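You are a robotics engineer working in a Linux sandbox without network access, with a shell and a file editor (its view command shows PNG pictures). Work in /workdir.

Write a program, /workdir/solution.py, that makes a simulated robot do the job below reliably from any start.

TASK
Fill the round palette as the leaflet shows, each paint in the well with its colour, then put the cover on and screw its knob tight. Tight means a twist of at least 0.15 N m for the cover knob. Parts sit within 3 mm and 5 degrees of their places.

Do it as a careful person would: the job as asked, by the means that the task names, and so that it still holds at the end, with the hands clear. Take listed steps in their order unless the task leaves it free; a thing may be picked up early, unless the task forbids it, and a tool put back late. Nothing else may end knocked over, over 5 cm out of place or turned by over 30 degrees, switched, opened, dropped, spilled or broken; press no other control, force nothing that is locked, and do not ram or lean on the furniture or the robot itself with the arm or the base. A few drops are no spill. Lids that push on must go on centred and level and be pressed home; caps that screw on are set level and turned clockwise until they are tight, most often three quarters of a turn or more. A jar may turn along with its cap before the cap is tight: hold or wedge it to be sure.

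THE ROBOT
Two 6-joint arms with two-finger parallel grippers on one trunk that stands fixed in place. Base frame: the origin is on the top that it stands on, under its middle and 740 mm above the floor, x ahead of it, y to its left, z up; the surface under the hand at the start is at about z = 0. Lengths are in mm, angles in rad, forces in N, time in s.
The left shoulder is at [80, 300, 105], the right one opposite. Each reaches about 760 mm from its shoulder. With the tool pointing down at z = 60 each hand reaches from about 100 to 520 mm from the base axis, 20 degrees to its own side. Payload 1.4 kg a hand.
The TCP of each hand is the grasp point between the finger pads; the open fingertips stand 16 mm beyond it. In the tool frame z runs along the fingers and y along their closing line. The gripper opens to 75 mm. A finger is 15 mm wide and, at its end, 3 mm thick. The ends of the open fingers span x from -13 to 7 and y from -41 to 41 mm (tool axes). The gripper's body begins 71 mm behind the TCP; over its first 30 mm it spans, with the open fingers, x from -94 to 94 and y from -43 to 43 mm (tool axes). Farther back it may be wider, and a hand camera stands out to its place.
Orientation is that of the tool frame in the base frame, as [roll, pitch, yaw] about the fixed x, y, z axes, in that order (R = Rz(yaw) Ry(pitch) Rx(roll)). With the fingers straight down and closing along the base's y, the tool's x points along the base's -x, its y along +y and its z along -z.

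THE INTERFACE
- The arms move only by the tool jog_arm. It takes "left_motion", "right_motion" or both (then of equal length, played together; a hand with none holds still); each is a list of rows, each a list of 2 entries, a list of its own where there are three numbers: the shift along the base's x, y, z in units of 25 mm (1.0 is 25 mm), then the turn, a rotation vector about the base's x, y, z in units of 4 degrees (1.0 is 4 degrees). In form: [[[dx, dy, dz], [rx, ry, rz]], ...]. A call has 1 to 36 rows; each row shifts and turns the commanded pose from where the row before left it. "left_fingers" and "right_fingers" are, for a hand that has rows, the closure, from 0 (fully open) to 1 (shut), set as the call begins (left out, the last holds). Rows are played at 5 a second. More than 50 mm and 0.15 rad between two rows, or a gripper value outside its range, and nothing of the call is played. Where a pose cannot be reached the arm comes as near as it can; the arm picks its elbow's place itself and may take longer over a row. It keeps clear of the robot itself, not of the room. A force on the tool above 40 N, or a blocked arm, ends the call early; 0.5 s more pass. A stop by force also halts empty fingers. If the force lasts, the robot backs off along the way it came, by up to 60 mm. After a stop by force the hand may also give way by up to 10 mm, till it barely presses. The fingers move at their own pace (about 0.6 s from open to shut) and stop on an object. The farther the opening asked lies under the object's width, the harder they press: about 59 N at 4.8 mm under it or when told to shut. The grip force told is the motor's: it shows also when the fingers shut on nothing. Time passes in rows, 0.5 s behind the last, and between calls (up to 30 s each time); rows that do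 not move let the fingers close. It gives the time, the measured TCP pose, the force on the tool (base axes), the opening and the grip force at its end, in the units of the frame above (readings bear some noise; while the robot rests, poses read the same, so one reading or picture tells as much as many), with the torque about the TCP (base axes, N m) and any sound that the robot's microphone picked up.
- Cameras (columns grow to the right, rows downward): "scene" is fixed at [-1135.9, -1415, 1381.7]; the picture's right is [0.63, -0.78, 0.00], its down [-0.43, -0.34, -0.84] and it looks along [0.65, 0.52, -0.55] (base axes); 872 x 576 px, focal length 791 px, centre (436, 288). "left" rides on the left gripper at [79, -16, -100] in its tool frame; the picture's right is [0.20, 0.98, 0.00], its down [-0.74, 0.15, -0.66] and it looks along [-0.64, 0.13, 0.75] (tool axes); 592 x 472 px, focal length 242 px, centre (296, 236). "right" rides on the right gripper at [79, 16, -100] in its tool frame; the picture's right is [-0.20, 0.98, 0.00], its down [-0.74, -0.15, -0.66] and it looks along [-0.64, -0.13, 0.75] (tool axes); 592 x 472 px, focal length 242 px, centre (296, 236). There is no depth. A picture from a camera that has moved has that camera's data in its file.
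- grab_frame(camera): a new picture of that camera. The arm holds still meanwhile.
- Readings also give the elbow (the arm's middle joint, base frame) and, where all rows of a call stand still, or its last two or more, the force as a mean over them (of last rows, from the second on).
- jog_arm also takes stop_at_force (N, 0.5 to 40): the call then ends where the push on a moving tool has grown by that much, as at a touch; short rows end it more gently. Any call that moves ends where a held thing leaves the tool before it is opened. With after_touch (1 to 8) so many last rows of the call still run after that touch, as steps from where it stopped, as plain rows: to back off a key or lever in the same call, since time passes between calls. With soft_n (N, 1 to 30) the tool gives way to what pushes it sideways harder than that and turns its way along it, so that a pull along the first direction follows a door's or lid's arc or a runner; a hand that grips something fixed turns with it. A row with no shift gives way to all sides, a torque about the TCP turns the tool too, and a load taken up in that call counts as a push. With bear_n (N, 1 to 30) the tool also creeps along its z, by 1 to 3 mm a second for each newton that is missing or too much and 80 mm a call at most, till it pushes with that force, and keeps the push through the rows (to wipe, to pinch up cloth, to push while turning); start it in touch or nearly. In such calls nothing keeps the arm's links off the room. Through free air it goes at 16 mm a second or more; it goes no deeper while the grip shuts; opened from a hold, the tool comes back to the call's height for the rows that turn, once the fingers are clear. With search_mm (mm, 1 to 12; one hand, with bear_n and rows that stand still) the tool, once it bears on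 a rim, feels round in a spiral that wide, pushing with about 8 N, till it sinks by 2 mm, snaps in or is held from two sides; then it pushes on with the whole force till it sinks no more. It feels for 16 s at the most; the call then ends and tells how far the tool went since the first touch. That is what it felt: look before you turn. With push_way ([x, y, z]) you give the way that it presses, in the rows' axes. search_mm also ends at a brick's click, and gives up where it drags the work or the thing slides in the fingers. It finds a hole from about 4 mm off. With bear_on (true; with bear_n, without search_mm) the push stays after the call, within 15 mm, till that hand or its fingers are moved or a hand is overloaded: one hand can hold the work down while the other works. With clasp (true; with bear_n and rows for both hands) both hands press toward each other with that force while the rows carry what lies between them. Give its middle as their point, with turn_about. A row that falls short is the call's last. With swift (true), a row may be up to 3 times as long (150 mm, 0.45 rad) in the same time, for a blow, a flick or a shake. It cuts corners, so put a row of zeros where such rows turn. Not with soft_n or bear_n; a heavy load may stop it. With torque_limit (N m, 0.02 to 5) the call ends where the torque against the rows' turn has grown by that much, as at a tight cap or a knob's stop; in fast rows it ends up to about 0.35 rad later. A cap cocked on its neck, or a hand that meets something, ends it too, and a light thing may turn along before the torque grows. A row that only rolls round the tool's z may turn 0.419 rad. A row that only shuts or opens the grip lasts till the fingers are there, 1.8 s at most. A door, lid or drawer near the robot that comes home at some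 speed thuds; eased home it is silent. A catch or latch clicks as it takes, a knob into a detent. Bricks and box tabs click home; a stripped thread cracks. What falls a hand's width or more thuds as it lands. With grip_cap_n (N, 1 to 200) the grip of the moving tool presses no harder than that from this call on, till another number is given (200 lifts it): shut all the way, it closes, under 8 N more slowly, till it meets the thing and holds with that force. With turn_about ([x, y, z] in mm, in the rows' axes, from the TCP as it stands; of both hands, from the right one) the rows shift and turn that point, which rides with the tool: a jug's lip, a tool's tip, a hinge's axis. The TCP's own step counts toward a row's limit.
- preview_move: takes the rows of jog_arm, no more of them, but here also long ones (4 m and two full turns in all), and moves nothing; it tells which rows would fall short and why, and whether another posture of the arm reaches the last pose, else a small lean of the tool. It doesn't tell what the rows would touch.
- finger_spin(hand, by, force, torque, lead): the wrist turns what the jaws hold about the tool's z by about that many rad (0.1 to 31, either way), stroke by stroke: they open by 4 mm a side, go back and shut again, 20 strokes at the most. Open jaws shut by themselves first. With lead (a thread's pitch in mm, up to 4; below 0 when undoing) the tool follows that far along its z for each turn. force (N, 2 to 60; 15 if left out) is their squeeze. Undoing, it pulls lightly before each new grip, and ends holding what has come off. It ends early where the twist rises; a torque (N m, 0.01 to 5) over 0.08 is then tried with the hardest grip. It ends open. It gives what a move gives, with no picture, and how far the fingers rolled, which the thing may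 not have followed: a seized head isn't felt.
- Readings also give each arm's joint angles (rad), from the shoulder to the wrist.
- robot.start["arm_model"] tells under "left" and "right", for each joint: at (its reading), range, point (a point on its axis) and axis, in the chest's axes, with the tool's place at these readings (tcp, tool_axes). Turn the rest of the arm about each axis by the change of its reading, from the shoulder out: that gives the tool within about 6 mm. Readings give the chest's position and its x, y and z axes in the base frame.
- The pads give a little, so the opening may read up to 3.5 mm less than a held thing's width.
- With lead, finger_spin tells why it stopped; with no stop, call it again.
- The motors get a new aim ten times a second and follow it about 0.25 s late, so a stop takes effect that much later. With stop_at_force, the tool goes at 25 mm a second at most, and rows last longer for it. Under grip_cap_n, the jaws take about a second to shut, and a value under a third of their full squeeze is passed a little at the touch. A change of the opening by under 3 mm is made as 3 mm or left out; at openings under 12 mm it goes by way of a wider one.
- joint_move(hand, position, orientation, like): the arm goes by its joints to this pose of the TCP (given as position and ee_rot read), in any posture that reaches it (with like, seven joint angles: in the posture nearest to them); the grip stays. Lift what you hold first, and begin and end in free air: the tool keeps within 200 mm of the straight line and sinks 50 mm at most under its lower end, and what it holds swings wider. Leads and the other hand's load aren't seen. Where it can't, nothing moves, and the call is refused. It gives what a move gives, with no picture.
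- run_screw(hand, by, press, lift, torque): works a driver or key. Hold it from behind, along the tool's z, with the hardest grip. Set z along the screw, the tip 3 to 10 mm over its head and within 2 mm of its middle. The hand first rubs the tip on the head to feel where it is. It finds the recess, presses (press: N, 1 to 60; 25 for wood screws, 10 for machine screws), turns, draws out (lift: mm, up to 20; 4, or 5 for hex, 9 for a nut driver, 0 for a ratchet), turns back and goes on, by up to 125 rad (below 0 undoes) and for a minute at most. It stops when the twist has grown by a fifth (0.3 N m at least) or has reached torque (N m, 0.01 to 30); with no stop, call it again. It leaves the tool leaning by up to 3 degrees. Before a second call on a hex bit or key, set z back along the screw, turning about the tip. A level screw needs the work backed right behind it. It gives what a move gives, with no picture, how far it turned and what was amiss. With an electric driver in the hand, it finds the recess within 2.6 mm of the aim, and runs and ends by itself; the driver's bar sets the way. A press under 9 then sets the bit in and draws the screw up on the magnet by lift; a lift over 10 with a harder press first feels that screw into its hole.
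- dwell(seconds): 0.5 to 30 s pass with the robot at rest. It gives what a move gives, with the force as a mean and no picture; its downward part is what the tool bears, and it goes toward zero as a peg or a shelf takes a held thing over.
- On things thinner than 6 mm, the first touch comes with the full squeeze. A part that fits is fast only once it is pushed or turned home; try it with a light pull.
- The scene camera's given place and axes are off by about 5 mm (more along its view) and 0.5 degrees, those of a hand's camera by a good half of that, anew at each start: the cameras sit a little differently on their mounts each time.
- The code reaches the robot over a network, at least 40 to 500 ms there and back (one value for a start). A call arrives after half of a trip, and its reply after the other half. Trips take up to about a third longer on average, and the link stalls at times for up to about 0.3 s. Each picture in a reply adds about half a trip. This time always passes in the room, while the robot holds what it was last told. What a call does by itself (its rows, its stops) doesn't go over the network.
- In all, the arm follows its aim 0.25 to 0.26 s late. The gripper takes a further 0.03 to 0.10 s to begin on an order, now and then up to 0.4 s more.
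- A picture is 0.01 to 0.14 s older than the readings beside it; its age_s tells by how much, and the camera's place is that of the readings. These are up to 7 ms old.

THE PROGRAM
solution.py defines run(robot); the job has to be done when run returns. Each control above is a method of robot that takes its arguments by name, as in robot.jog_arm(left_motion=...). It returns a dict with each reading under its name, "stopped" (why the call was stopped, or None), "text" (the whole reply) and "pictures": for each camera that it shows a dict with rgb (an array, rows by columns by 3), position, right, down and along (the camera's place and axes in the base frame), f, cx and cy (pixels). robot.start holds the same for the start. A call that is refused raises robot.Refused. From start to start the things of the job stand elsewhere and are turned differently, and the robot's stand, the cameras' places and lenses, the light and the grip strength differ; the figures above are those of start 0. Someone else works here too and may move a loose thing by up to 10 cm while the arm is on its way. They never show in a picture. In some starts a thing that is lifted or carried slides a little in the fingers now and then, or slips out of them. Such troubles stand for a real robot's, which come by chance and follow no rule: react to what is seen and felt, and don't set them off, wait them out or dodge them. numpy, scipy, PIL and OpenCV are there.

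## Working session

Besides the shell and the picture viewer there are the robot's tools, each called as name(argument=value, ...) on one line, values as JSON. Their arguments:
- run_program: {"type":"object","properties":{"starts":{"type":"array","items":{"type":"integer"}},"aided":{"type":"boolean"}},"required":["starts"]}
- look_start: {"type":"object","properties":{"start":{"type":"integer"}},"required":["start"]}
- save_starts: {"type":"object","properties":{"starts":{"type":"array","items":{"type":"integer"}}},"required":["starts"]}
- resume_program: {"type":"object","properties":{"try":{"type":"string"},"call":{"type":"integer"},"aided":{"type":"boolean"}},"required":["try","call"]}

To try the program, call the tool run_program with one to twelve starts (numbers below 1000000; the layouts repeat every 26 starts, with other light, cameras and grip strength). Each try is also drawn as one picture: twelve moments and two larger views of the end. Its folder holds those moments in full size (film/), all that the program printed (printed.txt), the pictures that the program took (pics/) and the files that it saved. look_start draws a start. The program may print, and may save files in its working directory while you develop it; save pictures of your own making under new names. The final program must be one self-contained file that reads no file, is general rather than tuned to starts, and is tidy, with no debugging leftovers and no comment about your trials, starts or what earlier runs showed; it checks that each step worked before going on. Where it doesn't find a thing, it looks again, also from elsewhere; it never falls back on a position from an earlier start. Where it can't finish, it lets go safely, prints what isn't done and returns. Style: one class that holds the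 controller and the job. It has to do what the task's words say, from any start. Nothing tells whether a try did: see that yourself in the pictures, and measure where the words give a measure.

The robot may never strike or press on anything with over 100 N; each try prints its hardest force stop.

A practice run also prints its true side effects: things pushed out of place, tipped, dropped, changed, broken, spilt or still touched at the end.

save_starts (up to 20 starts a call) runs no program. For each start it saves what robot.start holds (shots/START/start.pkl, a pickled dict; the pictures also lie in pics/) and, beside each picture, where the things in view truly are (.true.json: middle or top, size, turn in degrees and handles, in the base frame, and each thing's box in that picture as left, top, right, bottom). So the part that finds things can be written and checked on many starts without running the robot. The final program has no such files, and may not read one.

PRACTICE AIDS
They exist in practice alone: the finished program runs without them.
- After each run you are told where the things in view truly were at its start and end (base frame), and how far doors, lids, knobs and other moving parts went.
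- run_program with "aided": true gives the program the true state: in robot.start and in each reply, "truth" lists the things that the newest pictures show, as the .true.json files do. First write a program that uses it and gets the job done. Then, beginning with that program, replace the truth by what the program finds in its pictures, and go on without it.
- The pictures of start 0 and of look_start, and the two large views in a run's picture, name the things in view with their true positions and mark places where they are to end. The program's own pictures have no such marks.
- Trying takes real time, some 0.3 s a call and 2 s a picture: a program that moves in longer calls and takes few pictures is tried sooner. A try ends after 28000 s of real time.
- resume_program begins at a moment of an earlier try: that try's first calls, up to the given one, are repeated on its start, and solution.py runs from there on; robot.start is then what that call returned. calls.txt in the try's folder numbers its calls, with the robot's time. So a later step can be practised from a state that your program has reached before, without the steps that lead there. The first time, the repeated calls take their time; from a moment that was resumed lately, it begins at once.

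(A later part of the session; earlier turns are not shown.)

```bash
cd /workdir && for r in 64 76 78 81; do echo == $r; grep -E '!!|plan|survey|hindrance|slide|moved' runs/042_start$r/notes.txt | head -40; done
```

```text
== 64
[0 t=0] survey ['black', 'grey', 'brown', 'red', 'yellow', 'green', 'teal', 'blue', 'purple', 'knob']
[13 t=20] plan black right [ 0.   0.  25.5] yaw -90.0 lean 0.0 at [ 174.37 -361.77    0.  ] yaw 0.0 lean 0.0 5.0s lw 22 room 20
[30 t=49] plan grey right [ 0.   0.  25.5] yaw -30.0 lean 0.0 at [ 234.56 -377.63    0.  ] yaw 0.5 lean 0.0 0.0s lw 28 room 20
[47 t=77] plan brown right [ 0.   0.  25.5] yaw -60.0 lean 0.0 at [ 161.46 -459.53    0.  ] yaw -0.5 lean 0.0 0.0s lw 29 room 20
[66 t=108] plan pink left [ 0.   0.  25.5] yaw -90.0 lean 0.0 at [396.64 180.34   0.  ] yaw 17.5 lean 0.0 0.8s lw 60 room 20
[81 t=132] plan pink right [ 0.   0.  25.5] yaw 90.0 lean 0.0 at [300.  60.   0.] yaw 45.0 lean 0.0 0.0s lw 60 room 18
[101 t=170] plan red right [ 0.   0.  25.5] yaw 90.0 lean 0.0 at [359.73 -47.12   0.  ] yaw -17.1 lean 0.0 0.0s lw 60 room 20
[118 t=199] plan orange left [ 0.    4.13 21.92] yaw -90.0 lean 16.0 at [506.54  69.5    0.  ] yaw 19.1 lean 0.0 0.5s lw 60 room 16
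[133 t=223] plan orange right [ 0.   0.  25.5] yaw 90.0 lean 0.0 at [340. -40.   0.] yaw 45.0 lean 0.0 0.0s lw 60 room 20
[155 t=262] plan yellow right [ 0.   0.  25.5] yaw 90.0 lean 0.0 at [223.66  45.2    0.  ] yaw 27.8 lean 0.0 0.0s lw 60 room 20
[172 t=291] plan green right [ 0.   0.  25.5] yaw -90.0 lean 0.0 at [467.55 -38.59   0.  ] yaw 11.8 lean 0.0 0.0s lw 60 room 20
[189 t=320] plan teal left [ 0.   0.  25.5] yaw -90.0 lean 0.0 at [298.69 175.73   0.  ] yaw -5.5 lean 0.0 1.5s lw 56 room 20
[204 t=345] plan teal right [ 0.   0.  25.5] yaw -90.0 lean 0.0 at [180.  20.   0.] yaw 60.0 lean 0.0 0.0s lw 60 room 20
[224 t=379] plan blue right [ 0.   0.  25.5] yaw 90.0 lean 0.0 at [193.1  -88.03   0.  ] yaw -31.4 lean 0.0 1.6s lw 56 room 20
[240 t=404] plan blue right [ 0.   0.  25.5] yaw -90.0 lean 0.0 at [200.   0.   0.] yaw 45.0 lean 0.0 0.0s lw 59 room 20
[257 t=434] plan purple left [ 0.   0.  25.5] yaw -90.0 lean 0.0 at [384.24  75.88   0.  ] yaw 17.7 lean 0.0 1.5s lw 60 room 20
[272 t=459] plan purple right [ 0.   0.  25.5] yaw 90.0 lean 0.0 at [240. -20.   0.] yaw 30.0 lean 0.0 0.0s lw 60 room 20
[290 t=494] plan cover right [ 0.  0. 38.] yaw -30.0 lean 0.0 at [ 410.87 -466.19    0.  ] yaw 4.8 lean 0.0 0.0s lw 60 room 25
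[312 t=534] plan knob left [-5.28  3.05 21.2 ] yaw -30.0 lean 24.0 at [571.05 102.91   0.  ] yaw 0.8 lean 0.0 0.6s lw 60 room 15
[329 t=562] plan knob right [ 0.  0. 20.] yaw 75.0 lean 0.0 at [260. -40.   0.] yaw -30.0 lean 0.0 0.0s lw 60 room 15
[346 t=589] !! gauge knob rot [ 0.02 -0.02  0.  ] pos [ 0.65  0.23 -0.89] ([317.0, -217.0, 79.0], -139.0, 0)
[415 t=797] !! takes twist True friction 0.065 read 0.38
== 76
[0 t=0] survey ['black', 'grey', 'brown', 'red', 'yellow', 'green', 'teal', 'blue', 'purple', 'knob']
[12 t=23] plan black right [ 0.   0.  25.5] yaw -30.0 lean 0.0 at [ 255.66 -413.12    0.  ] yaw 1.3 lean 0.0 0.0s lw 53 room 20
[30 t=56] plan grey right [ 0.   0.  25.5] yaw -30.0 lean 0.0 at [ 223.82 -339.8     0.  ] yaw -0.9 lean 0.0 0.0s lw 29 room 20
[45 t=83] !! gauge grey rot [ 0.06  0.04 -0.  ] pos [ 0.81  0.12 -1.21] ([402.0, -227.0, 31.0], -95.0, 1)
[54 t=98] plan brown right [ 0.   0.  25.5] yaw -90.0 lean 0.0 at [ 144.81 -419.85    0.  ] yaw -1.7 lean 0.0 1.1s lw 23 room 20
[71 t=127] plan pink left [ 0.   0.  25.5] yaw -90.0 lean 0.0 at [397.05 214.6    0.  ] yaw 2.1 lean 0.0 1.0s lw 60 room 20
[88 t=156] plan pink right [ 0.   0.  25.5] yaw 90.0 lean 0.0 at [180. 100.   0.] yaw 30.0 lean 0.0 0.0s lw 50 room 20
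[110 t=200] plan red right [ 0.   0.  25.5] yaw 90.0 lean 0.0 at [306.88 -23.6    0.  ] yaw 10.6 lean 0.0 0.0s lw 60 room 20
[127 t=231] plan orange left [-1.57  0.   22.42] yaw 90.0 lean 6.0 at [478.56  82.66   0.  ] yaw -28.8 lean 0.0 1.0s lw 60 room 14
[144 t=261] plan orange right [ 0.   0.  25.5] yaw 90.0 lean 0.0 at [300. -40.   0.] yaw -135.0 lean 0.0 0.0s lw 60 room 20
[162 t=293] plan yellow right [ 0.   0.  25.5] yaw 90.0 lean 0.0 at [297.49  69.91   0.  ] yaw 2.2 lean 0.0 0.0s lw 60 room 20
[173 t=311] !! load yellow True rot [ 0.09  0.08 -0.3 ] pos [0.51 0.18 3.17] q 1.00 w 37.7 SLID ([460.0, -209.0, 62.0], -6.0, 2)
[179 t=324] plan green right [-0.  -6.1 21.2] yaw 90.0 lean 24.0 at [506.11 -20.98   0.  ] yaw 0.4 lean 0.0 0.5s lw 60 room 11
[197 t=354] plan green right [ 0.   0.  25.5] yaw 90.0 lean 0.0 at [300. -40.   0.] yaw -45.0 lean 0.0 0.0s lw 60 room 20
[214 t=381] plan teal left [ 0.   0.  25.5] yaw -90.0 lean 0.0 at [222.14 191.38   0.  ] yaw 18.5 lean 0.0 1.0s lw 47 room 20
[229 t=408] plan teal right [ 0.   0.  25.5] yaw -90.0 lean 0.0 at [180. 100.   0.] yaw 60.0 lean 0.0 0.0s lw 60 room 20
[247 t=440] plan blue right [ 0.   0.  25.5] yaw 90.0 lean 0.0 at [225.81   0.87   0.  ] yaw -12.5 lean 0.0 1.7s lw 60 room 20
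[261 t=464] plan blue right [ 0.   0.  25.5] yaw -90.0 lean 0.0 at [200.   0.   0.] yaw 45.0 lean 0.0 0.0s lw 59 room 20
[278 t=496] plan purple right [ 0.   0.  25.5] yaw 90.0 lean 0.0 at [383.4  23.8   0. ] yaw 25.3 lean 0.0 0.0s lw 60 room 20
[293 t=525] !! gauge purple rot [-0.01 -0.05 -0.17] pos [ 1.86  0.52 -2.68] ([316.0, -190.0, 30.0], 174.0, 1)
[300 t=538] plan cover right [ 0.  0. 38.] yaw -30.0 lean 0.0 at [ 419.58 -465.18    0.  ] yaw 1.0 lean 0.0 0.1s lw 60 room 25
[311 t=555] !! load cover True rot [-0.05 -0.39  0.  ] pos [-0.44  0.09  3.61] q 0.83 w 29.2 SLID ([384.0, -206.0, 94.0], -45.0, 0)
[318 t=572] plan knob left [-0.54  2.02 22.35] yaw 105.0 lean 8.0 at [533.85 173.26   0.  ] yaw -0.3 lean 0.0 0.3s lw 60 room 17
[335 t=605] plan knob right [ 0.  0. 20.] yaw -105.0 lean 0.0 at [260. -40.   0.] yaw 150.0 lean 0.0 0.0s lw 60 room 15
[354 t=638] !! gauge knob rot [-0.01  0.07 -0.  ] pos [ 1.    0.33 -1.38] ([386.0, -196.0, 79.0], 45.0, 1)
[393 t=753] !! recover knob ([388.0, -202.0, 70.0], -20.0, 0)
[398 t=759] !! recovered None ([388.0, -202.0, 70.0], -20.0, 0)
[435 t=864] !! takes twist True friction 0.065 read 0.45
== 78
[0 t=0] survey ['black', 'grey', 'brown', 'pink', 'red', 'yellow', 'green', 'teal', 'blue', 'purple']
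[24 t=45] plan black right [ 0.   0.  25.5] yaw -45.0 lean 0.0 at [ 208.49 -429.69    0.  ] yaw 3.1 lean 0.0 0.0s lw 38 room 20
[46 t=83] plan grey right [ 0.   0.  25.5] yaw -45.0 lean 0.0 at [ 208.68 -370.14    0.  ] yaw 3.2 lean 0.0 0.7s lw 24 room 20
[61 t=110] !! gauge grey rot [-0.01  0.08 -0.  ] pos [ 0.22  0.09 -0.29] ([350.0, -227.0, 31.0], -117.0, 1)
[68 t=123] plan brown right [ 0.   0.  25.5] yaw -45.0 lean 0.0 at [ 221.84 -507.75    0.  ] yaw -8.6 lean 0.0 0.1s lw 58 room 20
[87 t=158] plan pink left [ 0.   0.  25.5] yaw -90.0 lean 0.0 at [352.84  81.98   0.  ] yaw -26.9 lean 0.0 1.0s lw 60 room 20
[105 t=189] plan pink right [ 0.   0.  25.5] yaw 90.0 lean 0.0 at [180. 120.   0.] yaw 30.0 lean 0.0 1.4s lw 24 room 20
[126 t=231] plan red right [ 0.   0.  25.5] yaw 90.0 lean 0.0 at [375.76 -12.79   0.  ] yaw -0.9 lean 0.0 0.0s lw 60 room 20
[147 t=272] plan orange left [ 0.   0.  25.5] yaw -90.0 lean 0.0 at [470.01  85.65   0.  ] yaw -5.1 lean 0.0 0.7s lw 60 room 20
[169 t=311] plan orange right [ 0.   0.  25.5] yaw 90.0 lean 0.0 at [180. 120.   0.] yaw 30.0 lean 0.0 1.6s lw 24 room 20
[188 t=348] plan yellow right [ 0.   0.  25.5] yaw 90.0 lean 0.0 at [214.72  21.4    0.  ] yaw 1.6 lean 0.0 0.0s lw 60 room 20
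[205 t=378] plan green right [ 0.   0.  25.5] yaw -90.0 lean 0.0 at [473.19 -14.67   0.  ] yaw 11.9 lean 0.0 0.0s lw 60 room 20
[211 t=395] !! recover green ([473.0, -15.0, 10.0], 12.0, 0)
[216 t=402] !! recovered [472.44 -15.18   0.  ] yaw 11.9 lean 0.0 ([473.0, -15.0, 10.0], 12.0, 0)
[216 t=402] plan green right [-0.   -4.13 21.92] yaw 90.0 lean 16.0 at [472.44 -15.18   0.  ] yaw 11.9 lean 0.0 0.8s lw 60 room 16
[234 t=438] plan green right [ 0.   0.  25.5] yaw 90.0 lean 0.0 at [180.  40.   0.] yaw -15.0 lean 0.0 0.0s lw 60 room 20
[249 t=463] !! gauge green rot [-0.1   0.09  0.07] pos [ 1.64  0.44 -2.2 ] ([398.0, -159.0, 30.0], 36.0, 0)
[256 t=476] plan teal left [ 0.   0.  25.5] yaw -90.0 lean 0.0 at [244.09 191.78   0.  ] yaw -11.9 lean 0.0 1.1s lw 45 room 20
[273 t=509] plan teal right [ 0.   0.  25.5] yaw -90.0 lean 0.0 at [180.  40.   0.] yaw 60.0 lean 0.0 0.0s lw 60 room 20
[291 t=541] plan blue left [ 0.   0.  25.5] yaw -90.0 lean 0.0 at [168.17 -81.69   0.  ] yaw -0.9 lean 0.0 1.0s lw 45 room 20
[294 t=549] survey ['blue']
[296 t=553] plan blue right [ 0.   0.  25.5] yaw 90.0 lean 0.0 at [169.34 -83.49   0.  ] yaw -0.3 lean 0.0 2.4s lw 54 room 20
[313 t=583] plan blue right [ 0.   0.  25.5] yaw -90.0 lean 0.0 at [180.   0.   0.] yaw 60.0 lean 0.0 0.0s lw 59 room 20
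[334 t=622] plan purple right [ 0.   0.  25.5] yaw 90.0 lean 0.0 at [288.45 -13.79   0.  ] yaw -13.5 lean 0.0 1.1s lw 60 room 20
[348 t=646] plan purple right [ 0.   0.  25.5] yaw -90.0 lean 0.0 at [200.   0.   0.] yaw -105.0 lean 0.0 0.0s lw 53 room 20
[367 t=682] plan cover right [ 0.  0. 38.] yaw -30.0 lean 0.0 at [ 408.1  -467.87    0.  ] yaw 0.5 lean 0.0 0.0s lw 60 room 25
[389 t=727] plan knob left [ 0.  0. 20.] yaw -15.0 lean 0.0 at [461.62 196.62   0.  ] yaw -1.9 lean 0.0 0.4s lw 60 room 15
[406 t=758] plan knob right [ 0.  0. 20.] yaw 105.0 lean 0.0 at [200.   0.   0.] yaw -45.0 lean 0.0 0.0s lw 60 room 15
[425 t=791] !! gauge knob rot [ 0.07 -0.03 -0.01] pos [ 1.38  0.43 -1.85] ([335.0, -195.0, 78.0], 178.0, 1)
[494 t=1006] !! takes twist True friction 0.05 read 0.48
== 81
[0 t=0] survey ['black', 'grey', 'brown', 'red', 'yellow', 'green', 'teal', 'blue', 'purple', 'knob']
[12 t=20] plan black right [ 0.   0.  25.5] yaw -45.0 lean 0.0 at [ 198.43 -342.39    0.  ] yaw -1.5 lean 0.0 0.0s lw 29 room 20
[32 t=53] hindrance right inf lw 2 [ 42.52 132.32  86.7    0.    -0.   -57.32]
[33 t=53] hindrance right inf lw -3 [ 40.22 122.02  86.7    0.    -0.   -70.03]
[34 t=53] hindrance right inf lw -5 [ 73.12 149.57  86.7    0.    -0.    32.09]
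[35 t=53] plan grey right [ 6.1  0.  21.2] yaw 0.0 lean 24.0 at [ 114.79 -199.34    0.  ] yaw 0.2 lean 0.0 2.5s lw 11 room 15
[53 t=84] plan grey right [ 0.   0.  25.5] yaw -45.0 lean 0.0 at [180. -40.   0.] yaw 105.0 lean 0.0 0.2s lw 60 room 20
[70 t=114] !! gauge grey rot [0.04 0.03 0.  ] pos [ 0.57  0.06 -0.77] ([340.0, -182.0, 31.0], -130.0, 1)
[79 t=128] plan brown right [ 0.   0.  25.5] yaw -75.0 lean 0.0 at [ 152.99 -394.04    0.  ] yaw -2.6 lean 0.0 0.6s lw 20 room 20
[98 t=159] plan pink left [ 0.   0.  25.5] yaw -90.0 lean 0.0 at [361.84 238.21   0.  ] yaw 11.6 lean 0.0 0.8s lw 60 room 20
[115 t=189] plan pink right [ 0.   0.  25.5] yaw 90.0 lean 0.0 at [180. -40.   0.] yaw 15.0 lean 0.0 0.0s lw 59 room 20
[133 t=223] plan red right [ 0.   0.  25.5] yaw 90.0 lean 0.0 at [345.74  18.83   0.  ] yaw 2.3 lean 0.0 0.0s lw 60 room 20
[154 t=261] plan orange left [ 0.   0.  25.5] yaw -90.0 lean 0.0 at [430.51 109.88   0.  ] yaw 2.4 lean 0.0 1.0s lw 60 room 20
[171 t=291] plan orange right [ 0.   0.  25.5] yaw 90.0 lean 0.0 at [180. -40.   0.] yaw 15.0 lean 0.0 0.0s lw 59 room 20
[189 t=324] plan yellow left [ 0.   0.  25.5] yaw -90.0 lean 0.0 at [153.03 134.07   0.  ] yaw -9.4 lean 0.0 1.5s lw 38 room 20
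[204 t=350] plan yellow right [ 0.   0.  25.5] yaw 90.0 lean 0.0 at [180. -40.   0.] yaw 15.0 lean 0.0 0.0s lw 59 room 20
[222 t=383] plan green left [ 0.    2.09 22.35] yaw -90.0 lean 8.0 at [448.47  19.73   0.  ] yaw 2.3 lean 0.0 1.1s lw 60 room 11
[241 t=418] plan green right [ 0.   0.  25.5] yaw 90.0 lean 0.0 at [180. -40.   0.] yaw 15.0 lean 0.0 0.0s lw 59 room 20
[259 t=452] !! gauge green rot [-0.03  0.03  0.07] pos [ 0.45  0.12 -0.61] ([373.0, -108.0, 31.0], 49.0, 1)
[266 t=464] plan teal left [ 0.   0.  25.5] yaw -90.0 lean 0.0 at [262.28 229.51   0.  ] yaw 17.8 lean 0.0 1.2s lw 49 room 20
[285 t=499] plan teal right [ 0.   0.  25.5] yaw -90.0 lean 0.0 at [180. -40.   0.] yaw 45.0 lean 0.0 0.0s lw 54 room 20
[305 t=533] plan blue right [ 0.   0.  25.5] yaw 90.0 lean 0.0 at [254.27  26.47   0.  ] yaw -24.1 lean 0.0 1.8s lw 60 room 20
[319 t=556] plan blue right [ 0.   0.  25.5] yaw -90.0 lean 0.0 at [200.   0.   0.] yaw 45.0 lean 0.0 0.0s lw 59 room 20
[338 t=591] plan purple left [ 0.   0.  25.5] yaw -90.0 lean 0.0 at [322.87 117.66   0.  ] yaw 0.8 lean 0.0 1.0s lw 60 room 20
[353 t=616] plan purple right [ 0.   0.  25.5] yaw 90.0 lean 0.0 at [180.  20.   0.] yaw 30.0 lean 0.0 0.0s lw 60 room 20
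[373 t=656] plan cover right [ 0.  0. 38.] yaw -30.0 lean 0.0 at [ 360.7  -464.05    0.  ] yaw -4.2 lean 0.0 0.0s lw 60 room 25
[393 t=695] plan knob left [ 0.  0. 20.] yaw -75.0 lean 0.0 at [504.31 187.91   0.  ] yaw -0.3 lean 0.0 0.4s lw 60 room 15
[406 t=718] !! play left stopped in row 16 (left hand): the held thing left the tool; the commanded pose is now the measured one [203.2, 43.6, 74.6] 0.0
[406 t=718] !! recover knob ([233.0, 75.0, 9.0], -108.0, 0)
[411 t=724] !! seated knob False q 0.95 ([233.0, 75.0, 9.0], -108.0, 0)
[411 t=724] !! recovered [233.96  75.27   0.  ] yaw 0.1 lean 0.0 ([233.0, 75.0, 9.0], -108.0, 0)
[411 t=724] plan knob right [ 0.  0. 20.] yaw 60.0 lean 0.0 at [233.96  75.27   0.  ] yaw 0.1 lean 0.0 0.0s lw 60 room 15
[432 t=760] !! gauge knob rot [ 0.03 -0.03  0.  ] pos [ 1.09  0.27 -1.48] ([318.0, -154.0, 79.0], -143.0, 0)
[501 t=970] !! takes twist True friction 0.05 read 0.37
```

```bash
cd /workdir && cat src/a_head.py src/b_model.py
```

```text
"""Fill the colour-wheel palette, put its cover on and screw the knob tight.

Every part is found by fitting its outline to the pictures of the hand cameras.  A Kalman filter
over these fits calibrates both arms while they work.  The right hand does all the fitting and
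aligns each part with its seat in one and the same picture; parts beyond its reach, or lying the
wrong way round for its wrist, are first set down on a free spot.  Lengths are in mm.
"""
import contextlib
import itertools
import re
from types import SimpleNamespace

import cv2
import numpy as np
from scipy.spatial.transform import Rotation

DEG = np.pi / 180
HANDS = ("left", "right")

# The parts, in the leaflet's order, with the bearing of their seats on the palette.
POTS = {"black": 60, "grey": 300, "brown": 180}
PANS = {"pink": 225, "red": 270, "orange": 315, "yellow": 0,
        "green": 45, "teal": 90, "blue": 135, "purple": 180}
PARTS = [*POTS, *PANS, "cover", "knob"]
THINGS = ["palette", *PARTS]

# Paints in a white-balanced picture: hue, its tolerance, least saturation, colour against white.
PAINTS = {"pink": (330, 15, 0.22, (1.0, 0.54, 0.77)), "red": (0, 9, 0.35, (0.76, 0.24, 0.24)),
          "orange": (18, 8, 0.5, (0.94, 0.44, 0.22)), "yellow": (47, 8, 0.56, (0.95, 0.78, 0.17)),
          "green": (110, 28, 0.25, (0.31, 0.62, 0.25)), "teal": (183, 20, 0.28, (0.2, 0.67, 0.69)),
          "blue": (227, 19, 0.3, (0.25, 0.36, 0.74)), "purple": (272, 22, 0.25, (0.4, 0.24, 0.58))}

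# Mixes of red, green and blue in which dark things, white things and the clear cover stand out from wood.
MIXES = {"dark": (2 / 3, 2 / 3, 2 / 3), "white": (0, 0.5, 0.5), "cover": (-0.5, 0, 1.5)}

# The palette.
PALETTE_RADIUS, RIM_Z, FLOOR_Z, POST_Z = 113.0, 20.8, 12.0, 70.0
WELL_RADIUS, RING_RADIUS, DAB_RADII = 74.0, 28.54, (75.2, 100.65)

# The leaflet stands against the back wall and leans back from its front edge.
LEAFLET_WIDTH, LEAFLET_DEPTH, LEAFLET_LEAN = 420.0, 193.0, 35 * DEG

# Each kind of thing: height, width between the fingers, where it is gripped, radius of its footprint.
HEIGHT = {"pan": 20.0, "pot": 20.0, "cover": 37.0, "knob": 17.0}
WIDTH = {"pan": 38.8, "pot": 27.0, "cover": 30.0, "knob": 32.0, "palette": 8.0}
TIPS_ABOVE_FOOT = {"pan": 10.5, "pot": 10.5, "cover": 23.0, "knob": 5.0, "palette": 61.0}
RADIUS = {"pan": 41.0, "pot": 13.5, "cover": 111.0, "knob": 16.0, "palette": PALETTE_RADIUS}

# The round things as obstacles: the radius and the top of each of their discs.
DISCS = {"pot": [(13.5, 20)], "knob": [(16, 17)], "cover": [(111, 19), (15, 37)],
         "palette": [(PALETTE_RADIUS, RIM_Z - 3), (9, POST_Z)]}

# The share of a part's outline that has to lie on edges: near its known place, and anywhere else.
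MATCH = {"pan": (0.7, 0.75), "pot": (0.7, 0.85), "cover": (0.6, 0.65), "knob": (0.7, 0.76)}

# How high the hand waits above a grip, and how much wider than the part it opens.
HOVER, SLACK = 36.0, 17.0

# The height of a part's foot where it enters its seat, and how far it then sinks.
MOUTH_Z = {"pan": RIM_Z, "pot": RIM_Z, "cover": POST_Z - 17, "knob": POST_Z}
SINK = {"pan": 9.0, "pot": 9.0, "cover": 9.0, "knob": 4.5}

# The knob's thread, and the twist in N m that it is given beyond the wrist's own friction.
PITCH, TWIST = 1.25, 0.3

# The arms: joint angles are counted from the posture with the upper arm up and the tool down.
UPPER_ARM, FOREARM, WRIST, SHOULDER = 264.0, np.array([245.0, 0, 60]), 74.0, 20.0
TCP_FROM_WRIST = np.array([44.0, 0, 166.3])
TOOL_DOWN = np.diag([-1.0, 1, -1, 1])
OPEN_WIDTH, TIP_Z = 75.0, 15.0
FRICTION_BAND = np.array([6, 12, 10, 9, 9, 7]) * 1e-3
JOINT_PLAY = np.array([1.4, 0.6, 0.35, 1.2, 0.5, 0.35]) * 1e-3
JOINT_DRIFT = np.array([0.14, 0.22, 0.16, 0.14, 0.28, 0.16]) * DEG
JOINT_LIMITS = np.array([[-2.5, -1.4, -1.4, -3.0, -1.4, -2.0], [2.5, 2.0, 1.44, -0.07, 1.4, 2.0]])
PITCH_STOP = -0.035

# An arm's calibration: the offsets of its joints, their sag, a shift of the whole, its camera's mount.
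OFFSETS, SAGS, SHIFT, MOUNT, ARM_STATES = slice(0, 6), slice(6, 10), slice(10, 13), slice(13, 19), 19

# Balls that fill the right hand: place in the tool's frame, and radius.  Those of a finger move
# out with it; the last one stands for the camera's line of sight.
FINGER_BALLS = np.array([[0, 1, -2, 10.5], [-35, 6, -26, 10.5], [-4, 12, -60, 17.5], [-77, 9, -64, 21.5]])
HAND_BALLS = np.array([[-43, 0, -72, 50], [82, 18, -118, 20], [40, 8, -35, 6]])

# Capsules of the robot's body as the right arm meets it: two ends, and radius.  They are the pole's
# foot, the pole, the feet of both arms, and the other arm at rest.
BODY = np.array([[-4, 0, 0, -4, 0, 31, 55], [38, 0, 0, -167, 0, 500, 25], [60, -370, 46, 60, -230, 46, 41],
                 [60, 370, 46, 60, 230, 46, 41], [80, 300, 105, 57, 300, 370, 60],
                 [260, 330, 150, 300, 335, 330, 90]])

# Places to look from: hand, and the wrist's swing, radius, height, lean and roll.
LOOKOUTS = [
    ("right", 25, 300, 190, 0, 0), ("right", -25, 250, 190, 0, 0), ("right", 35, 250, 190, 0, -50),
    ("right", 35, 160, 190, 0, -100), ("right", -40, 200, 240, 15, -50), ("right", -10, 300, 240, 15, 0),
    ("right", 95, 160, 190, 0, 100), ("right", 5, 300, 240, 15, 100), ("right", -25, 300, 190, 15, 100),
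    ("right", -100, 160, 240, 15, -50),
    ("left", 35, 250, 240, 15, 0), ("left", 35, 300, 240, 15, -100), ("left", 20, 300, 190, 0, 100),
    ("left", 50, 250, 190, 15, 100), ("left", 80, 200, 240, 15, 50), ("left", 5, 300, 190, 0, -50),
    ("left", 35, 160, 190, 0, -100)]
REST = (-8, 240, 185, 0, 0)


def kind_of(name):
    return "pan" if name in PANS else "pot" if name in POTS else name


def title_of(name):
    return f"the {name} {kind_of(name)}" if kind_of(name) != name else f"the {name}"


def frame(position=(0, 0, 0), turn=(0, 0, 0)):
    """A 4 x 4 pose from a position and a rotation vector."""
    pose = np.eye(4)
    pose[:3, :3] = cv2.Rodrigues(np.array(turn, float))[0]
    pose[:3, 3] = position
    return pose


def upright(x, y, z=0.0, yaw=0.0):
    return frame((x, y, z), (0, 0, yaw))


def inverse(pose):
    return np.linalg.inv(pose)


def carry(pose, points):
    return np.asarray(points, float) @ pose[:3, :3].T + pose[:3, 3]


def nudged(pose, step):
    """The pose turned about its own origin by step[:3] and shifted by step[3:], in outer axes."""
    moved = frame(turn=step[:3]) @ pose
    moved[:3, 3] = pose[:3, 3] + step[3:]
    return moved


def raised(pose, height):
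    return frame((0, 0, height)) @ pose


def backed(tool, height):
    """The tool drawn back along its fingers until it is so much higher."""
    return tool @ frame((0, 0, height / tool[2, 2]))


def difference(pose, origin):
    """The step that nudges origin into pose."""
    turn = Rotation.from_matrix(pose[:3, :3] @ origin[:3, :3].T).as_rotvec()
    return np.r_[turn, pose[:3, 3] - origin[:3, 3]]


def yaw_of(pose):
    return np.arctan2(pose[1, 0] - pose[0, 1], pose[0, 0] + pose[1, 1])


def lean_of(pose):
    return np.arccos(np.clip(pose[2, 2], -1, 1))


def wrapped(angle):
    return (angle + np.pi) % (2 * np.pi) - np.pi


def length(vector):
    return np.linalg.norm(vector, axis=-1)


def unit(vector):
    return vector / np.maximum(length(vector), 1e-9)[..., None]


def spokes(count):
    """Level unit vectors, evenly spread."""
    angle = np.arange(count) * 2 * np.pi / count
    return np.stack([np.cos(angle), np.sin(angle), 0 * angle], 1)


def grid(reach, step):
    """Level offsets on a square grid."""
    ticks = np.arange(-reach, reach + 1e-6, step)
    return np.stack(np.broadcast_arrays(ticks[:, None], ticks, 0.0), -1).reshape(-1, 3)


def seat_of(name):
    """Where a part belongs, in the palette's frame."""
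    if name in PANS:
        return upright(0, 0, FLOOR_Z, PANS[name] * DEG) @ upright(WELL_RADIUS, 0)
    if name in POTS:
        return upright(0, 0, FLOOR_Z, POTS[name] * DEG) @ upright(RING_RADIUS, 0)
    return upright(0, 0, RIM_Z + (HEIGHT["cover"] if name == "knob" else 0))


# An outline is an array of edge samples.  Each has four vectors: its place, the edge's
# direction, the way to its brighter side, and the side from which it shows (zero: any side).

def line(start, end, count, bright, shows=(0, 0, 0)):
    start, end = np.array(start, float), np.array(end, float)
    places = start + (end - start) * np.linspace(0.1, 0.9, count)[:, None]
    return np.stack(np.broadcast_arrays(places, unit(end - start), bright, shows), 1)


def circle(centre, radius, count, bright, shows=0):
    out = spokes(count)
    return np.stack([centre + radius * out, np.cross([0, 0, 1], out), bright * out, shows * out], 1)


def placed(pose, outline):
    moved = outline @ pose[:3, :3].T
    moved[:, 0] += pose[:3, 3]
    return moved


def trapezoid(inset, z):
    """The corners of a pan, clockwise from above, drawn in by inset."""
    def corner(x, side):
        half = (WELL_RADIUS + x) * np.tan(np.pi / 8) - (2.45 + inset) / np.cos(np.pi / 8)
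        return x, side * half, z
    x = WIDTH["pan"] / 2 - inset
    return np.array([corner(x, 1), corner(x, -1), corner(-x, -1), corner(-x, 1)])


def polygon(corners, spacing, shows=0):
    """The sides of a level clockwise polygon that is darker than what surrounds it."""
    sides = []
    for start, end in zip(corners, np.roll(corners, -1, 0)):
        out = unit(np.cross([0, 0, 1], end - start))
        sides.append(line(start, end, round(length(end - start) / spacing), out, shows * out))
    return np.concatenate(sides)


def palette_outline():
    edges = [circle([0, 0, RIM_Z], PALETTE_RADIUS, 160, -1)]
    for name in PANS:
        well = seat_of(name)
        edges.append(placed(well, polygon(trapezoid(-0.58, RIM_Z - FLOOR_Z), 5)))
        edges.append(placed(well, line((-24.1, -20, RIM_Z - FLOOR_Z), (-24.1, 20, RIM_Z - FLOOR_Z),
                                       8, (1, 0, 0))))
    for name in POTS:
        centre = np.r_[seat_of(name)[:2, 3], RIM_Z]
        edges += [circle(centre, 14.08, 20, 1), circle(centre, 17.12, 20, -1)]
    return np.concatenate(edges)


def finger_outline(side):
    """The silhouette of the end of a wide open finger, in the tool's frame."""
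    y = side * OPEN_WIDTH / 2
    return np.concatenate([
        line((7, y + side * 2.39, 13), (7, y + side * 5.24, -3), 10, (0, side, 0)),
        line((-10.39, y, 9), (-28.38, y, -16), 10, (0, -side, 0)),
        line((6, y + side * 0.5, 14.66), (6, y + side * 2, 14.66), 3, (0, 0, 1))])


OUTLINES = {
    "fingers": np.concatenate([finger_outline(-1), finger_outline(1)]),
    "palette": palette_outline(),
    "pan": np.concatenate([polygon(trapezoid(1.96, 20), 2.5, 1), polygon(trapezoid(1.96, 18.5), 2.5, -1)]),
    "pot": circle([0, 0, 20], 11.94, 60, 1),
    "cover": np.concatenate([circle([0, 0, 37], 4.75, 30, 1), circle([0, 0, 37], 14.75, 40, 0, -1),
                             circle([0, 0, 17.2], 14.9, 40, 0, 1), circle([0, 0, 16.6], 110.7, 48, -1, -1)]),
    "knob": np.concatenate([circle([0, 0, 17], 4.2, 20, 1), circle([0, 0, 16.1], 15.7, 48, 1, -1),
                            circle([0, 0, 2.6], 15.6, 48, 1, 1)]),
}

# Between the fingers, the far side of a pot's paint is lost in the shade.
HELD_OUTLINES = {**OUTLINES, "pot": np.concatenate([
    circle([0, 0, 20], 11.94, 60, 1, 1), circle([0, 0, 20], 13.5, 40, 0, -1), circle([0, 0, 0], 13.5, 40, 0, 1)])}


def cylinder(radius, bottom, top):
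    rim = radius * spokes(16)
    return np.concatenate([rim + [0, 0, bottom], rim + [0, 0, top]])


# Convex hulls of what hides other things.
HULLS = {"pan": np.concatenate([trapezoid(0, 0), trapezoid(0, 20)]), "pot": cylinder(13.5, 0, 20),
         "cover": cylinder(15, 17, 37), "knob": cylinder(16, 0, 17), "palette": cylinder(4, 6, POST_Z)}

# Sections through a finger, from its tip to its root: z, the two ends in x, thickness.
FINGER = [(15, -6, 7, 2.5), (-4, -20, 8, 7), (-35, -42, 10, 21), (-58, -68, 12, 36), (-72, -94, 14, 40)]


def gripper_hulls(width):
    """Convex pieces of the gripper with its fingers width apart, in the tool's frame."""
    hulls = [np.array(list(itertools.product((-94, 2), (-50, 50), (-62, -100))), float)]
    for side in (-1, 1):
        rings = [[(x, side * (width / 2 + y), z) for x in (back, front) for y in (0, thick)]
                 for z, back, front, thick in FINGER]
        hulls += [np.array(low + high, float) for low, high in zip(rings, rings[1:])]
    return hulls


def gripper_points(width):
    """Points all over the gripper and its camera, in the tool's frame."""
    hulls = gripper_hulls(width)
    return np.concatenate([(hull[:, None] + hull)[np.triu_indices(len(hull))] / 2 for hull in hulls]
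                          + [cylinder(34, -130, -90) + [75, 0, 0]])


OPEN_GRIPPER = gripper_points(60)


def clearing_z(name):
    """How high a part's foot has to be to come over its seat."""
    return 43.0 if name in PANS else POST_Z + 10


def width_of(name, hold):
    """How far a thing keeps the fingers apart, given their pose in its frame or the reverse."""
    skew = abs(hold[1, 1]) if name in PANS else 0
    return (WIDTH[kind_of(name)] + 25 * skew) / np.sqrt(1 - skew ** 2)


def opening_for(name, hold):
    return min(width_of(name, hold) + SLACK, OPEN_WIDTH)


def hold_of(name, turn, tilt=0.0, sway=0.0):
    """The tool's pose in the frame of a thing that it grips."""
    low = (tilt or sway) and name not in ("cover", "palette")
    tips = 7.5 if low else TIPS_ABOVE_FOOT[kind_of(name)]
    return (upright(0, 0, tips, turn) @ TOOL_DOWN @ frame(turn=(sway, 0, 0)) @ frame(turn=(0, tilt, 0))
            @ frame((0, 0, -TIP_Z)))


def resting_hold(name, grip):
    """The hold for setting a part down: as it is gripped, unless the fingers would meet the table first.

    Then the hand stays upright and the table rights the part."""
    hold = inverse(grip)
    if carry(hold, gripper_points(opening_for(name, hold)))[:, 2].min() > -4:
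        return hold
    return hold_of(name, yaw_of(hold @ TOOL_DOWN))


PAN_SIDES = polygon(trapezoid(0, 0), 40)


def gap_to(name, pose, points):
    """How far points lie from a thing at pose."""
    local = carry(inverse(pose), points)
    if name in PANS:
        outside = (local @ PAN_SIDES[:, 2].T - (PAN_SIDES[:, 0] * PAN_SIDES[:, 2]).sum(1)).max(-1)
        layers = [(outside, HEIGHT["pan"])]
    else:
        layers = [(length(local[..., :2]) - radius, top) for radius, top in DISCS[kind_of(name)]]
    return np.min([np.hypot(outside.clip(0), (local[..., 2] - top).clip(0)) for outside, top in layers], 0)


def project(view, points):
    """Pixels of points in the base frame; those behind the camera land outside the picture."""
    local = (points - view.pose[:3, 3]) @ view.pose[:3, :3]
    return view.focal * local[..., :2] / np.maximum(local[..., 2:], 5.0) + view.centre


def cast(view, pixels, z):
    """Where the rays through these pixels meet the level z."""
    flat = (np.asarray(pixels, float) - view.centre) / view.focal
    rays = np.concatenate([flat, np.ones_like(flat[..., :1])], -1) @ view.pose[:3, :3].T
    return view.pose[:3, 3] + rays * (z - view.pose[2, 3]) / np.minimum(rays[..., 2:], -0.05)


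def sample(image, pixels):
    """Nearest values of an image at pixels; zero outside it."""
    column, row = np.moveaxis(np.floor(np.clip(pixels, -1, 9999)).astype(int), -1, 0)
    inside = (column >= 0) & (row >= 0) & (column < image.shape[1]) & (row < image.shape[0])
    values = image[np.where(inside, row, 0), np.where(inside, column, 0)]
    values[~inside] = 0
    return values


def paint_mask(hsv, colour):
    hue, tolerance, saturation, _ = PAINTS[colour]
    off = np.abs((hsv[..., 0] - hue + 180) % 360 - 180)
    return (off < tolerance) & (hsv[..., 1] > saturation) & (hsv[..., 2] > 25)


def wood_mask(hsv):
    return (np.abs(hsv[..., 0] - 37) < 12) & (np.abs(hsv[..., 1] - 0.37) < 0.2) & (hsv[..., 2] > 25)


TABLE = (grid(500, 5) + [300, -100, 0]).reshape(201, 201, 3)


class Failure(Exception):
    """A step did not work out."""


class NotFound(Failure):
    """A thing does not show from any of the lookouts."""


class OutOfReach(Failure):
    """An arm can't get to where it has to."""


class PaletteJob:
    """The controller of both arms, and the job that they do."""

    def __init__(self, robot):
        self.robot = robot
        self.readings = robot.start
        self.arms = {hand: self.new_arm(hand) for hand in HANDS}
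        self.state = np.zeros(2 * ARM_STATES + 3 * len(THINGS))
        self.covariance = np.eye(len(self.state))
        self.known = {}         # name: its last seen pose in the base frame
        self.seated = []        # the parts that are in their seats
        self.bare = np.zeros(TABLE.shape[:2], np.float32)   # over TABLE: above 0 wood, below 0 hidden
        self.leaflet = None     # the middle of its front edge
        self.tried = []         # the tool poses at which gripping or setting down came to nothing
        self.lost = set()       # the parts that have left the fingers and may lie on something
        self.working = None     # the hand that the other one has made way for
        for hand in HANDS:
            self.arms[hand].aim = self.arms[hand].looked_from = self.read_joints(hand)
            self.init_calibration(hand)

    def due(self):
        """The part whose turn it is."""
        return next((name for name in PARTS if name not in self.seated), None)

    def take_as_seated(self, name):
        self.seated.append(name)
        self.known.pop(name, None)
        self.lost.discard(name)

    def take_as_lost(self, name):
        self.known.pop(name, None)
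        self.lost.add(name)

    # ------------------------------------------------------------ kinematics and calibration

    def new_arm(self, hand):
        picture = self.readings["pictures"][hand]
        camera = frame(picture["position"])
        camera[:3, :3] = Rotation.from_matrix(
            np.stack([picture[axis] for axis in ("right", "down", "along")], 1)).as_matrix()
        foot = self.readings["arm_model"][hand]["point"][0]
        first = ARM_STATES * HANDS.index(hand)
        return SimpleNamespace(
            base=np.array([foot[0], foot[1], 0]) + self.readings["chest position"],
            mount=inverse(self.read_tool(hand)) @ camera, states=slice(first, first + ARM_STATES),
            aim=None, looked_from=None, held=None, grip=None, greys=[], levels=[])

    def read_tool(self, hand):
        turn = Rotation.from_euler("xyz", self.readings[hand + "_ee_rot"]).as_rotvec()
        return frame(self.readings[hand + "_position"], turn)

    def read_joints(self, hand):
        q = self.readings[hand + "_joint angles"]
        side = 1 if hand == "right" else -1
        joints = np.array([side * q[0], q[1], q[3] - np.pi / 2, q[4] - np.pi / 2,
                           side * (np.pi / 2 - q[5]), -side * q[6]])
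        from_pose = self.solve(hand, self.read_tool(hand))
        if from_pose is None or np.abs(from_pose - joints).max() > 0.01:
            return joints
        return (joints + from_pose) / 2

    def chain(self, hand, joints):
        """The nominal tool pose at these joint angles, and a point and the axis of each joint."""
        offsets = [self.arms[hand].base, (SHOULDER, 0, 0), (0, 0, UPPER_ARM), FOREARM,
                   (0, 0, -WRIST), (0, 0, 0)]
        pose, points, axes = np.eye(4), [], []
        for offset, index, angle in zip(offsets, (2, 1, 1, 1, 0, 2), joints):
            pose = pose @ frame(offset, np.eye(3)[index] * angle)
            points.append(pose[:3, 3])
            axes.append(pose[:3, index])
        return pose @ TOOL_DOWN @ frame(TCP_FROM_WRIST), np.array(points), np.array(axes)

    def posture_of(self, hand, tool):
        """The swing, radius and height of the wrist, and its pitch, sway and roll."""
        wrist = carry(tool, -TCP_FROM_WRIST) - self.arms[hand].base
        swing = np.arctan2(wrist[1], wrist[0])
        turn = upright(0, 0, 0, -swing) @ tool @ TOOL_DOWN
        return np.array([swing, length(wrist[:2]), wrist[2], np.arctan2(turn[0, 2], turn[2, 2]),
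                         -np.arcsin(turn[1, 2]), np.arctan2(turn[1, 0], turn[1, 1])])

    def tool_of(self, hand, posture):
        swing, radius, height, pitch, sway, roll = posture
        return (upright(*self.arms[hand].base, swing) @ frame((radius, 0, height), (0, pitch, 0))
                @ frame(turn=(sway, 0, 0)) @ upright(0, 0, 0, roll) @ TOOL_DOWN @ frame(TCP_FROM_WRIST))

    def solve(self, hand, tool):
        """The nominal joint angles for a tool pose, or None if it is too far away."""
        swing, radius, height, pitch, sway, roll = self.posture_of(hand, tool)
        x, z = radius - SHOULDER + WRIST * np.sin(pitch), height + WRIST * np.cos(pitch)
        span, forearm = np.hypot(x, z), length(FOREARM)
        if not 60 < span < UPPER_ARM + forearm - 1:
            return None
        shoulder = np.arctan2(x, z) - np.arccos(
            (UPPER_ARM ** 2 + span ** 2 - forearm ** 2) / (2 * UPPER_ARM * span))
        elbow = np.arccos((span ** 2 - UPPER_ARM ** 2 - forearm ** 2) / (2 * UPPER_ARM * forearm))
        elbow -= np.arctan2(FOREARM[0], FOREARM[2])
        return np.array([swing, shoulder, elbow, pitch - shoulder - elbow, sway, roll])

    def loads(self, hand, joints):
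        """Roughly, the torque of the arm's own weight on each joint, in N m."""
        tool, points, axes = self.chain(hand, joints)
        centres = np.array([points[1:3].mean(0), points[2:4].mean(0), points[4] + 50 * tool[:3, 2]])
        weights = np.array([0.012, 0.010, 0.013])
        beyond = np.arange(6)[:, None] <= [1, 2, 5]
        torques = np.cross(centres - points[:, None], [0, 0, -1.0]) * (weights * beyond)[..., None]
        return (torques.sum(1) * axes).sum(1)

    def calibration(self, hand):
        return self.state[self.arms[hand].states]

    def joint_errors(self, hand, joints):
        """How far the joint angles lie from those read: offsets, and sag under load."""
        values = self.calibration(hand)
        return values[OFFSETS] + np.r_[0, values[SAGS], 0] * self.loads(hand, joints)

    def true_pose(self, hand, joints):
        """Where the tool truly is at these joint readings, as far as the calibration tells."""
        return frame(self.calibration(hand)[SHIFT]) @ self.chain(hand, joints + self.joint_errors(hand, joints))[0]

    def tool_pose(self, hand):
        return self.true_pose(hand, self.read_joints(hand))

    def joints_for(self, hand, tool, margin=0.0):
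        """The joint readings at which the tool truly has this pose; None if it is out of reach."""
        true, joints = self.solve(hand, tool), self.solve(hand, frame(-self.calibration(hand)[SHIFT]) @ tool)
        if true is None or joints is None:
            return None
        both = np.array([true, joints - self.joint_errors(hand, joints)])
        inside = (both > JOINT_LIMITS[0] + margin) & (both < JOINT_LIMITS[1] - margin)
        return both[1] if inside.all() else None

    def mount_of(self, hand):
        return nudged(self.arms[hand].mount, self.calibration(hand)[MOUNT])

    def sensitivity(self, hand, joints, point):
        """How a thing seen at point turns and shifts with each of the arm's calibration values."""
        tool, points, axes = self.chain(hand, joints + self.joint_errors(hand, joints))
        camera, point = (tool @ self.arms[hand].mount)[:3, 3], point - self.calibration(hand)[SHIFT]
        by_joint = np.hstack([axes, np.cross(axes, point - points)])
        by_sag = (by_joint * self.loads(hand, joints)[:, None])[1:5]
        own = tool[:3, :3].T
        return np.vstack([by_joint, by_sag, np.eye(6)[3:], np.hstack([own, np.cross(own, point - camera)]),
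                          np.hstack([0 * own, own])]).T

    def init_calibration(self, hand):
        """The joints may read some degrees wrong, but the TCP is about where it is read at first."""
        states, joints = self.arms[hand].states, self.read_joints(hand)
        self.calibration(hand)[SAGS] = [0.0008, 0.002, 0.009, 0.009]
        spread = np.r_[np.array([1, 1, 1, 3, 2, 3]) * DEG, 0.0008, 0.002, 0.004, 0.006,
                       [100.0] * 3, [0.2 * DEG] * 3, [3.0] * 3]
        self.covariance[states, states] = np.diag(spread ** 2)
        tcp, rows = self.tool_pose(hand)[:3, 3], np.zeros((3, len(self.state)))
        rows[:, states][:, :MOUNT.start] = self.sensitivity(hand, joints, tcp)[3:, :MOUNT.start]
        self.learn(rows, self.read_tool(hand)[:3, 3] - tcp, np.eye(3) * 2.0 ** 2)

    def drift(self, hand, way):
        """The errors of the joints wander as the arm moves; way is in rad."""
        offsets = self.arms[hand].states.start + np.arange(6)
        self.covariance[offsets, offsets] += JOINT_DRIFT ** 2 * way

    def learn(self, rows, residual, noise):
        """One Kalman update."""
        spread = rows @ self.covariance @ rows.T + noise
        gain = np.linalg.solve(spread, rows @ self.covariance).T
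        self.state += gain @ residual
        self.covariance -= gain @ spread @ gain.T
        self.covariance = (self.covariance + self.covariance.T) / 2

    @staticmethod
    def states_of(name):
        first = 2 * ARM_STATES + 3 * THINGS.index(name)
        return slice(first, first + 3)

    def reset_place(self, name, pose):
        """Take a thing to lie roughly at pose, wherever it was before."""
        states = self.states_of(name)
        self.state[states] = [yaw_of(pose), pose[0, 3], pose[1, 3]]
        self.covariance[states, :] = self.covariance[:, states] = 0
        self.covariance[states, states] = np.diag([0.5, 30.0, 30.0]) ** 2

    def absorb(self, view, name, fit):
        """Learn from the sight of a thing.  Gives its pose, or None if it isn't flat on the table."""
        states, arm = self.states_of(name), self.arms[view.hand]
        by_arm = self.sensitivity(view.hand, view.joints, fit.pose[:3, 3])
        rows = np.zeros((6, len(self.state)))
        rows[:, arm.states] = -by_arm
        rows[2:5, states] = np.eye(3)
        play = by_arm[:, :6] * JOINT_PLAY
        noise = fit.covariance + play @ play.T
        self.covariance[states, states] += np.diag([0.001, 0.1, 0.1]) ** 2
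        for doubt in range(name not in self.known, 3 if name == "palette" else 2):
            if doubt:
                self.reset_place(name, fit.pose)
            if doubt == 2:
                self.drift(view.hand, 10)
            yaw, x, y = self.state[states]
            if kind_of(name) not in ("pan", "palette"):
                yaw = yaw_of(fit.pose)
            residual = difference(fit.pose, upright(x, y, 0, yaw))
            pull = np.linalg.solve(rows @ self.covariance @ rows.T + noise, residual)
            if residual @ pull < 30:
                self.learn(rows, residual, noise)
                before = view.pose
                self.pose_view(view)
                return view.pose @ inverse(before) @ nudged(fit.pose, -fit.covariance @ pull)
        return fit.pose if abs(fit.pose[2, 3]) < 5 and lean_of(fit.pose) < 4 * DEG else None
```

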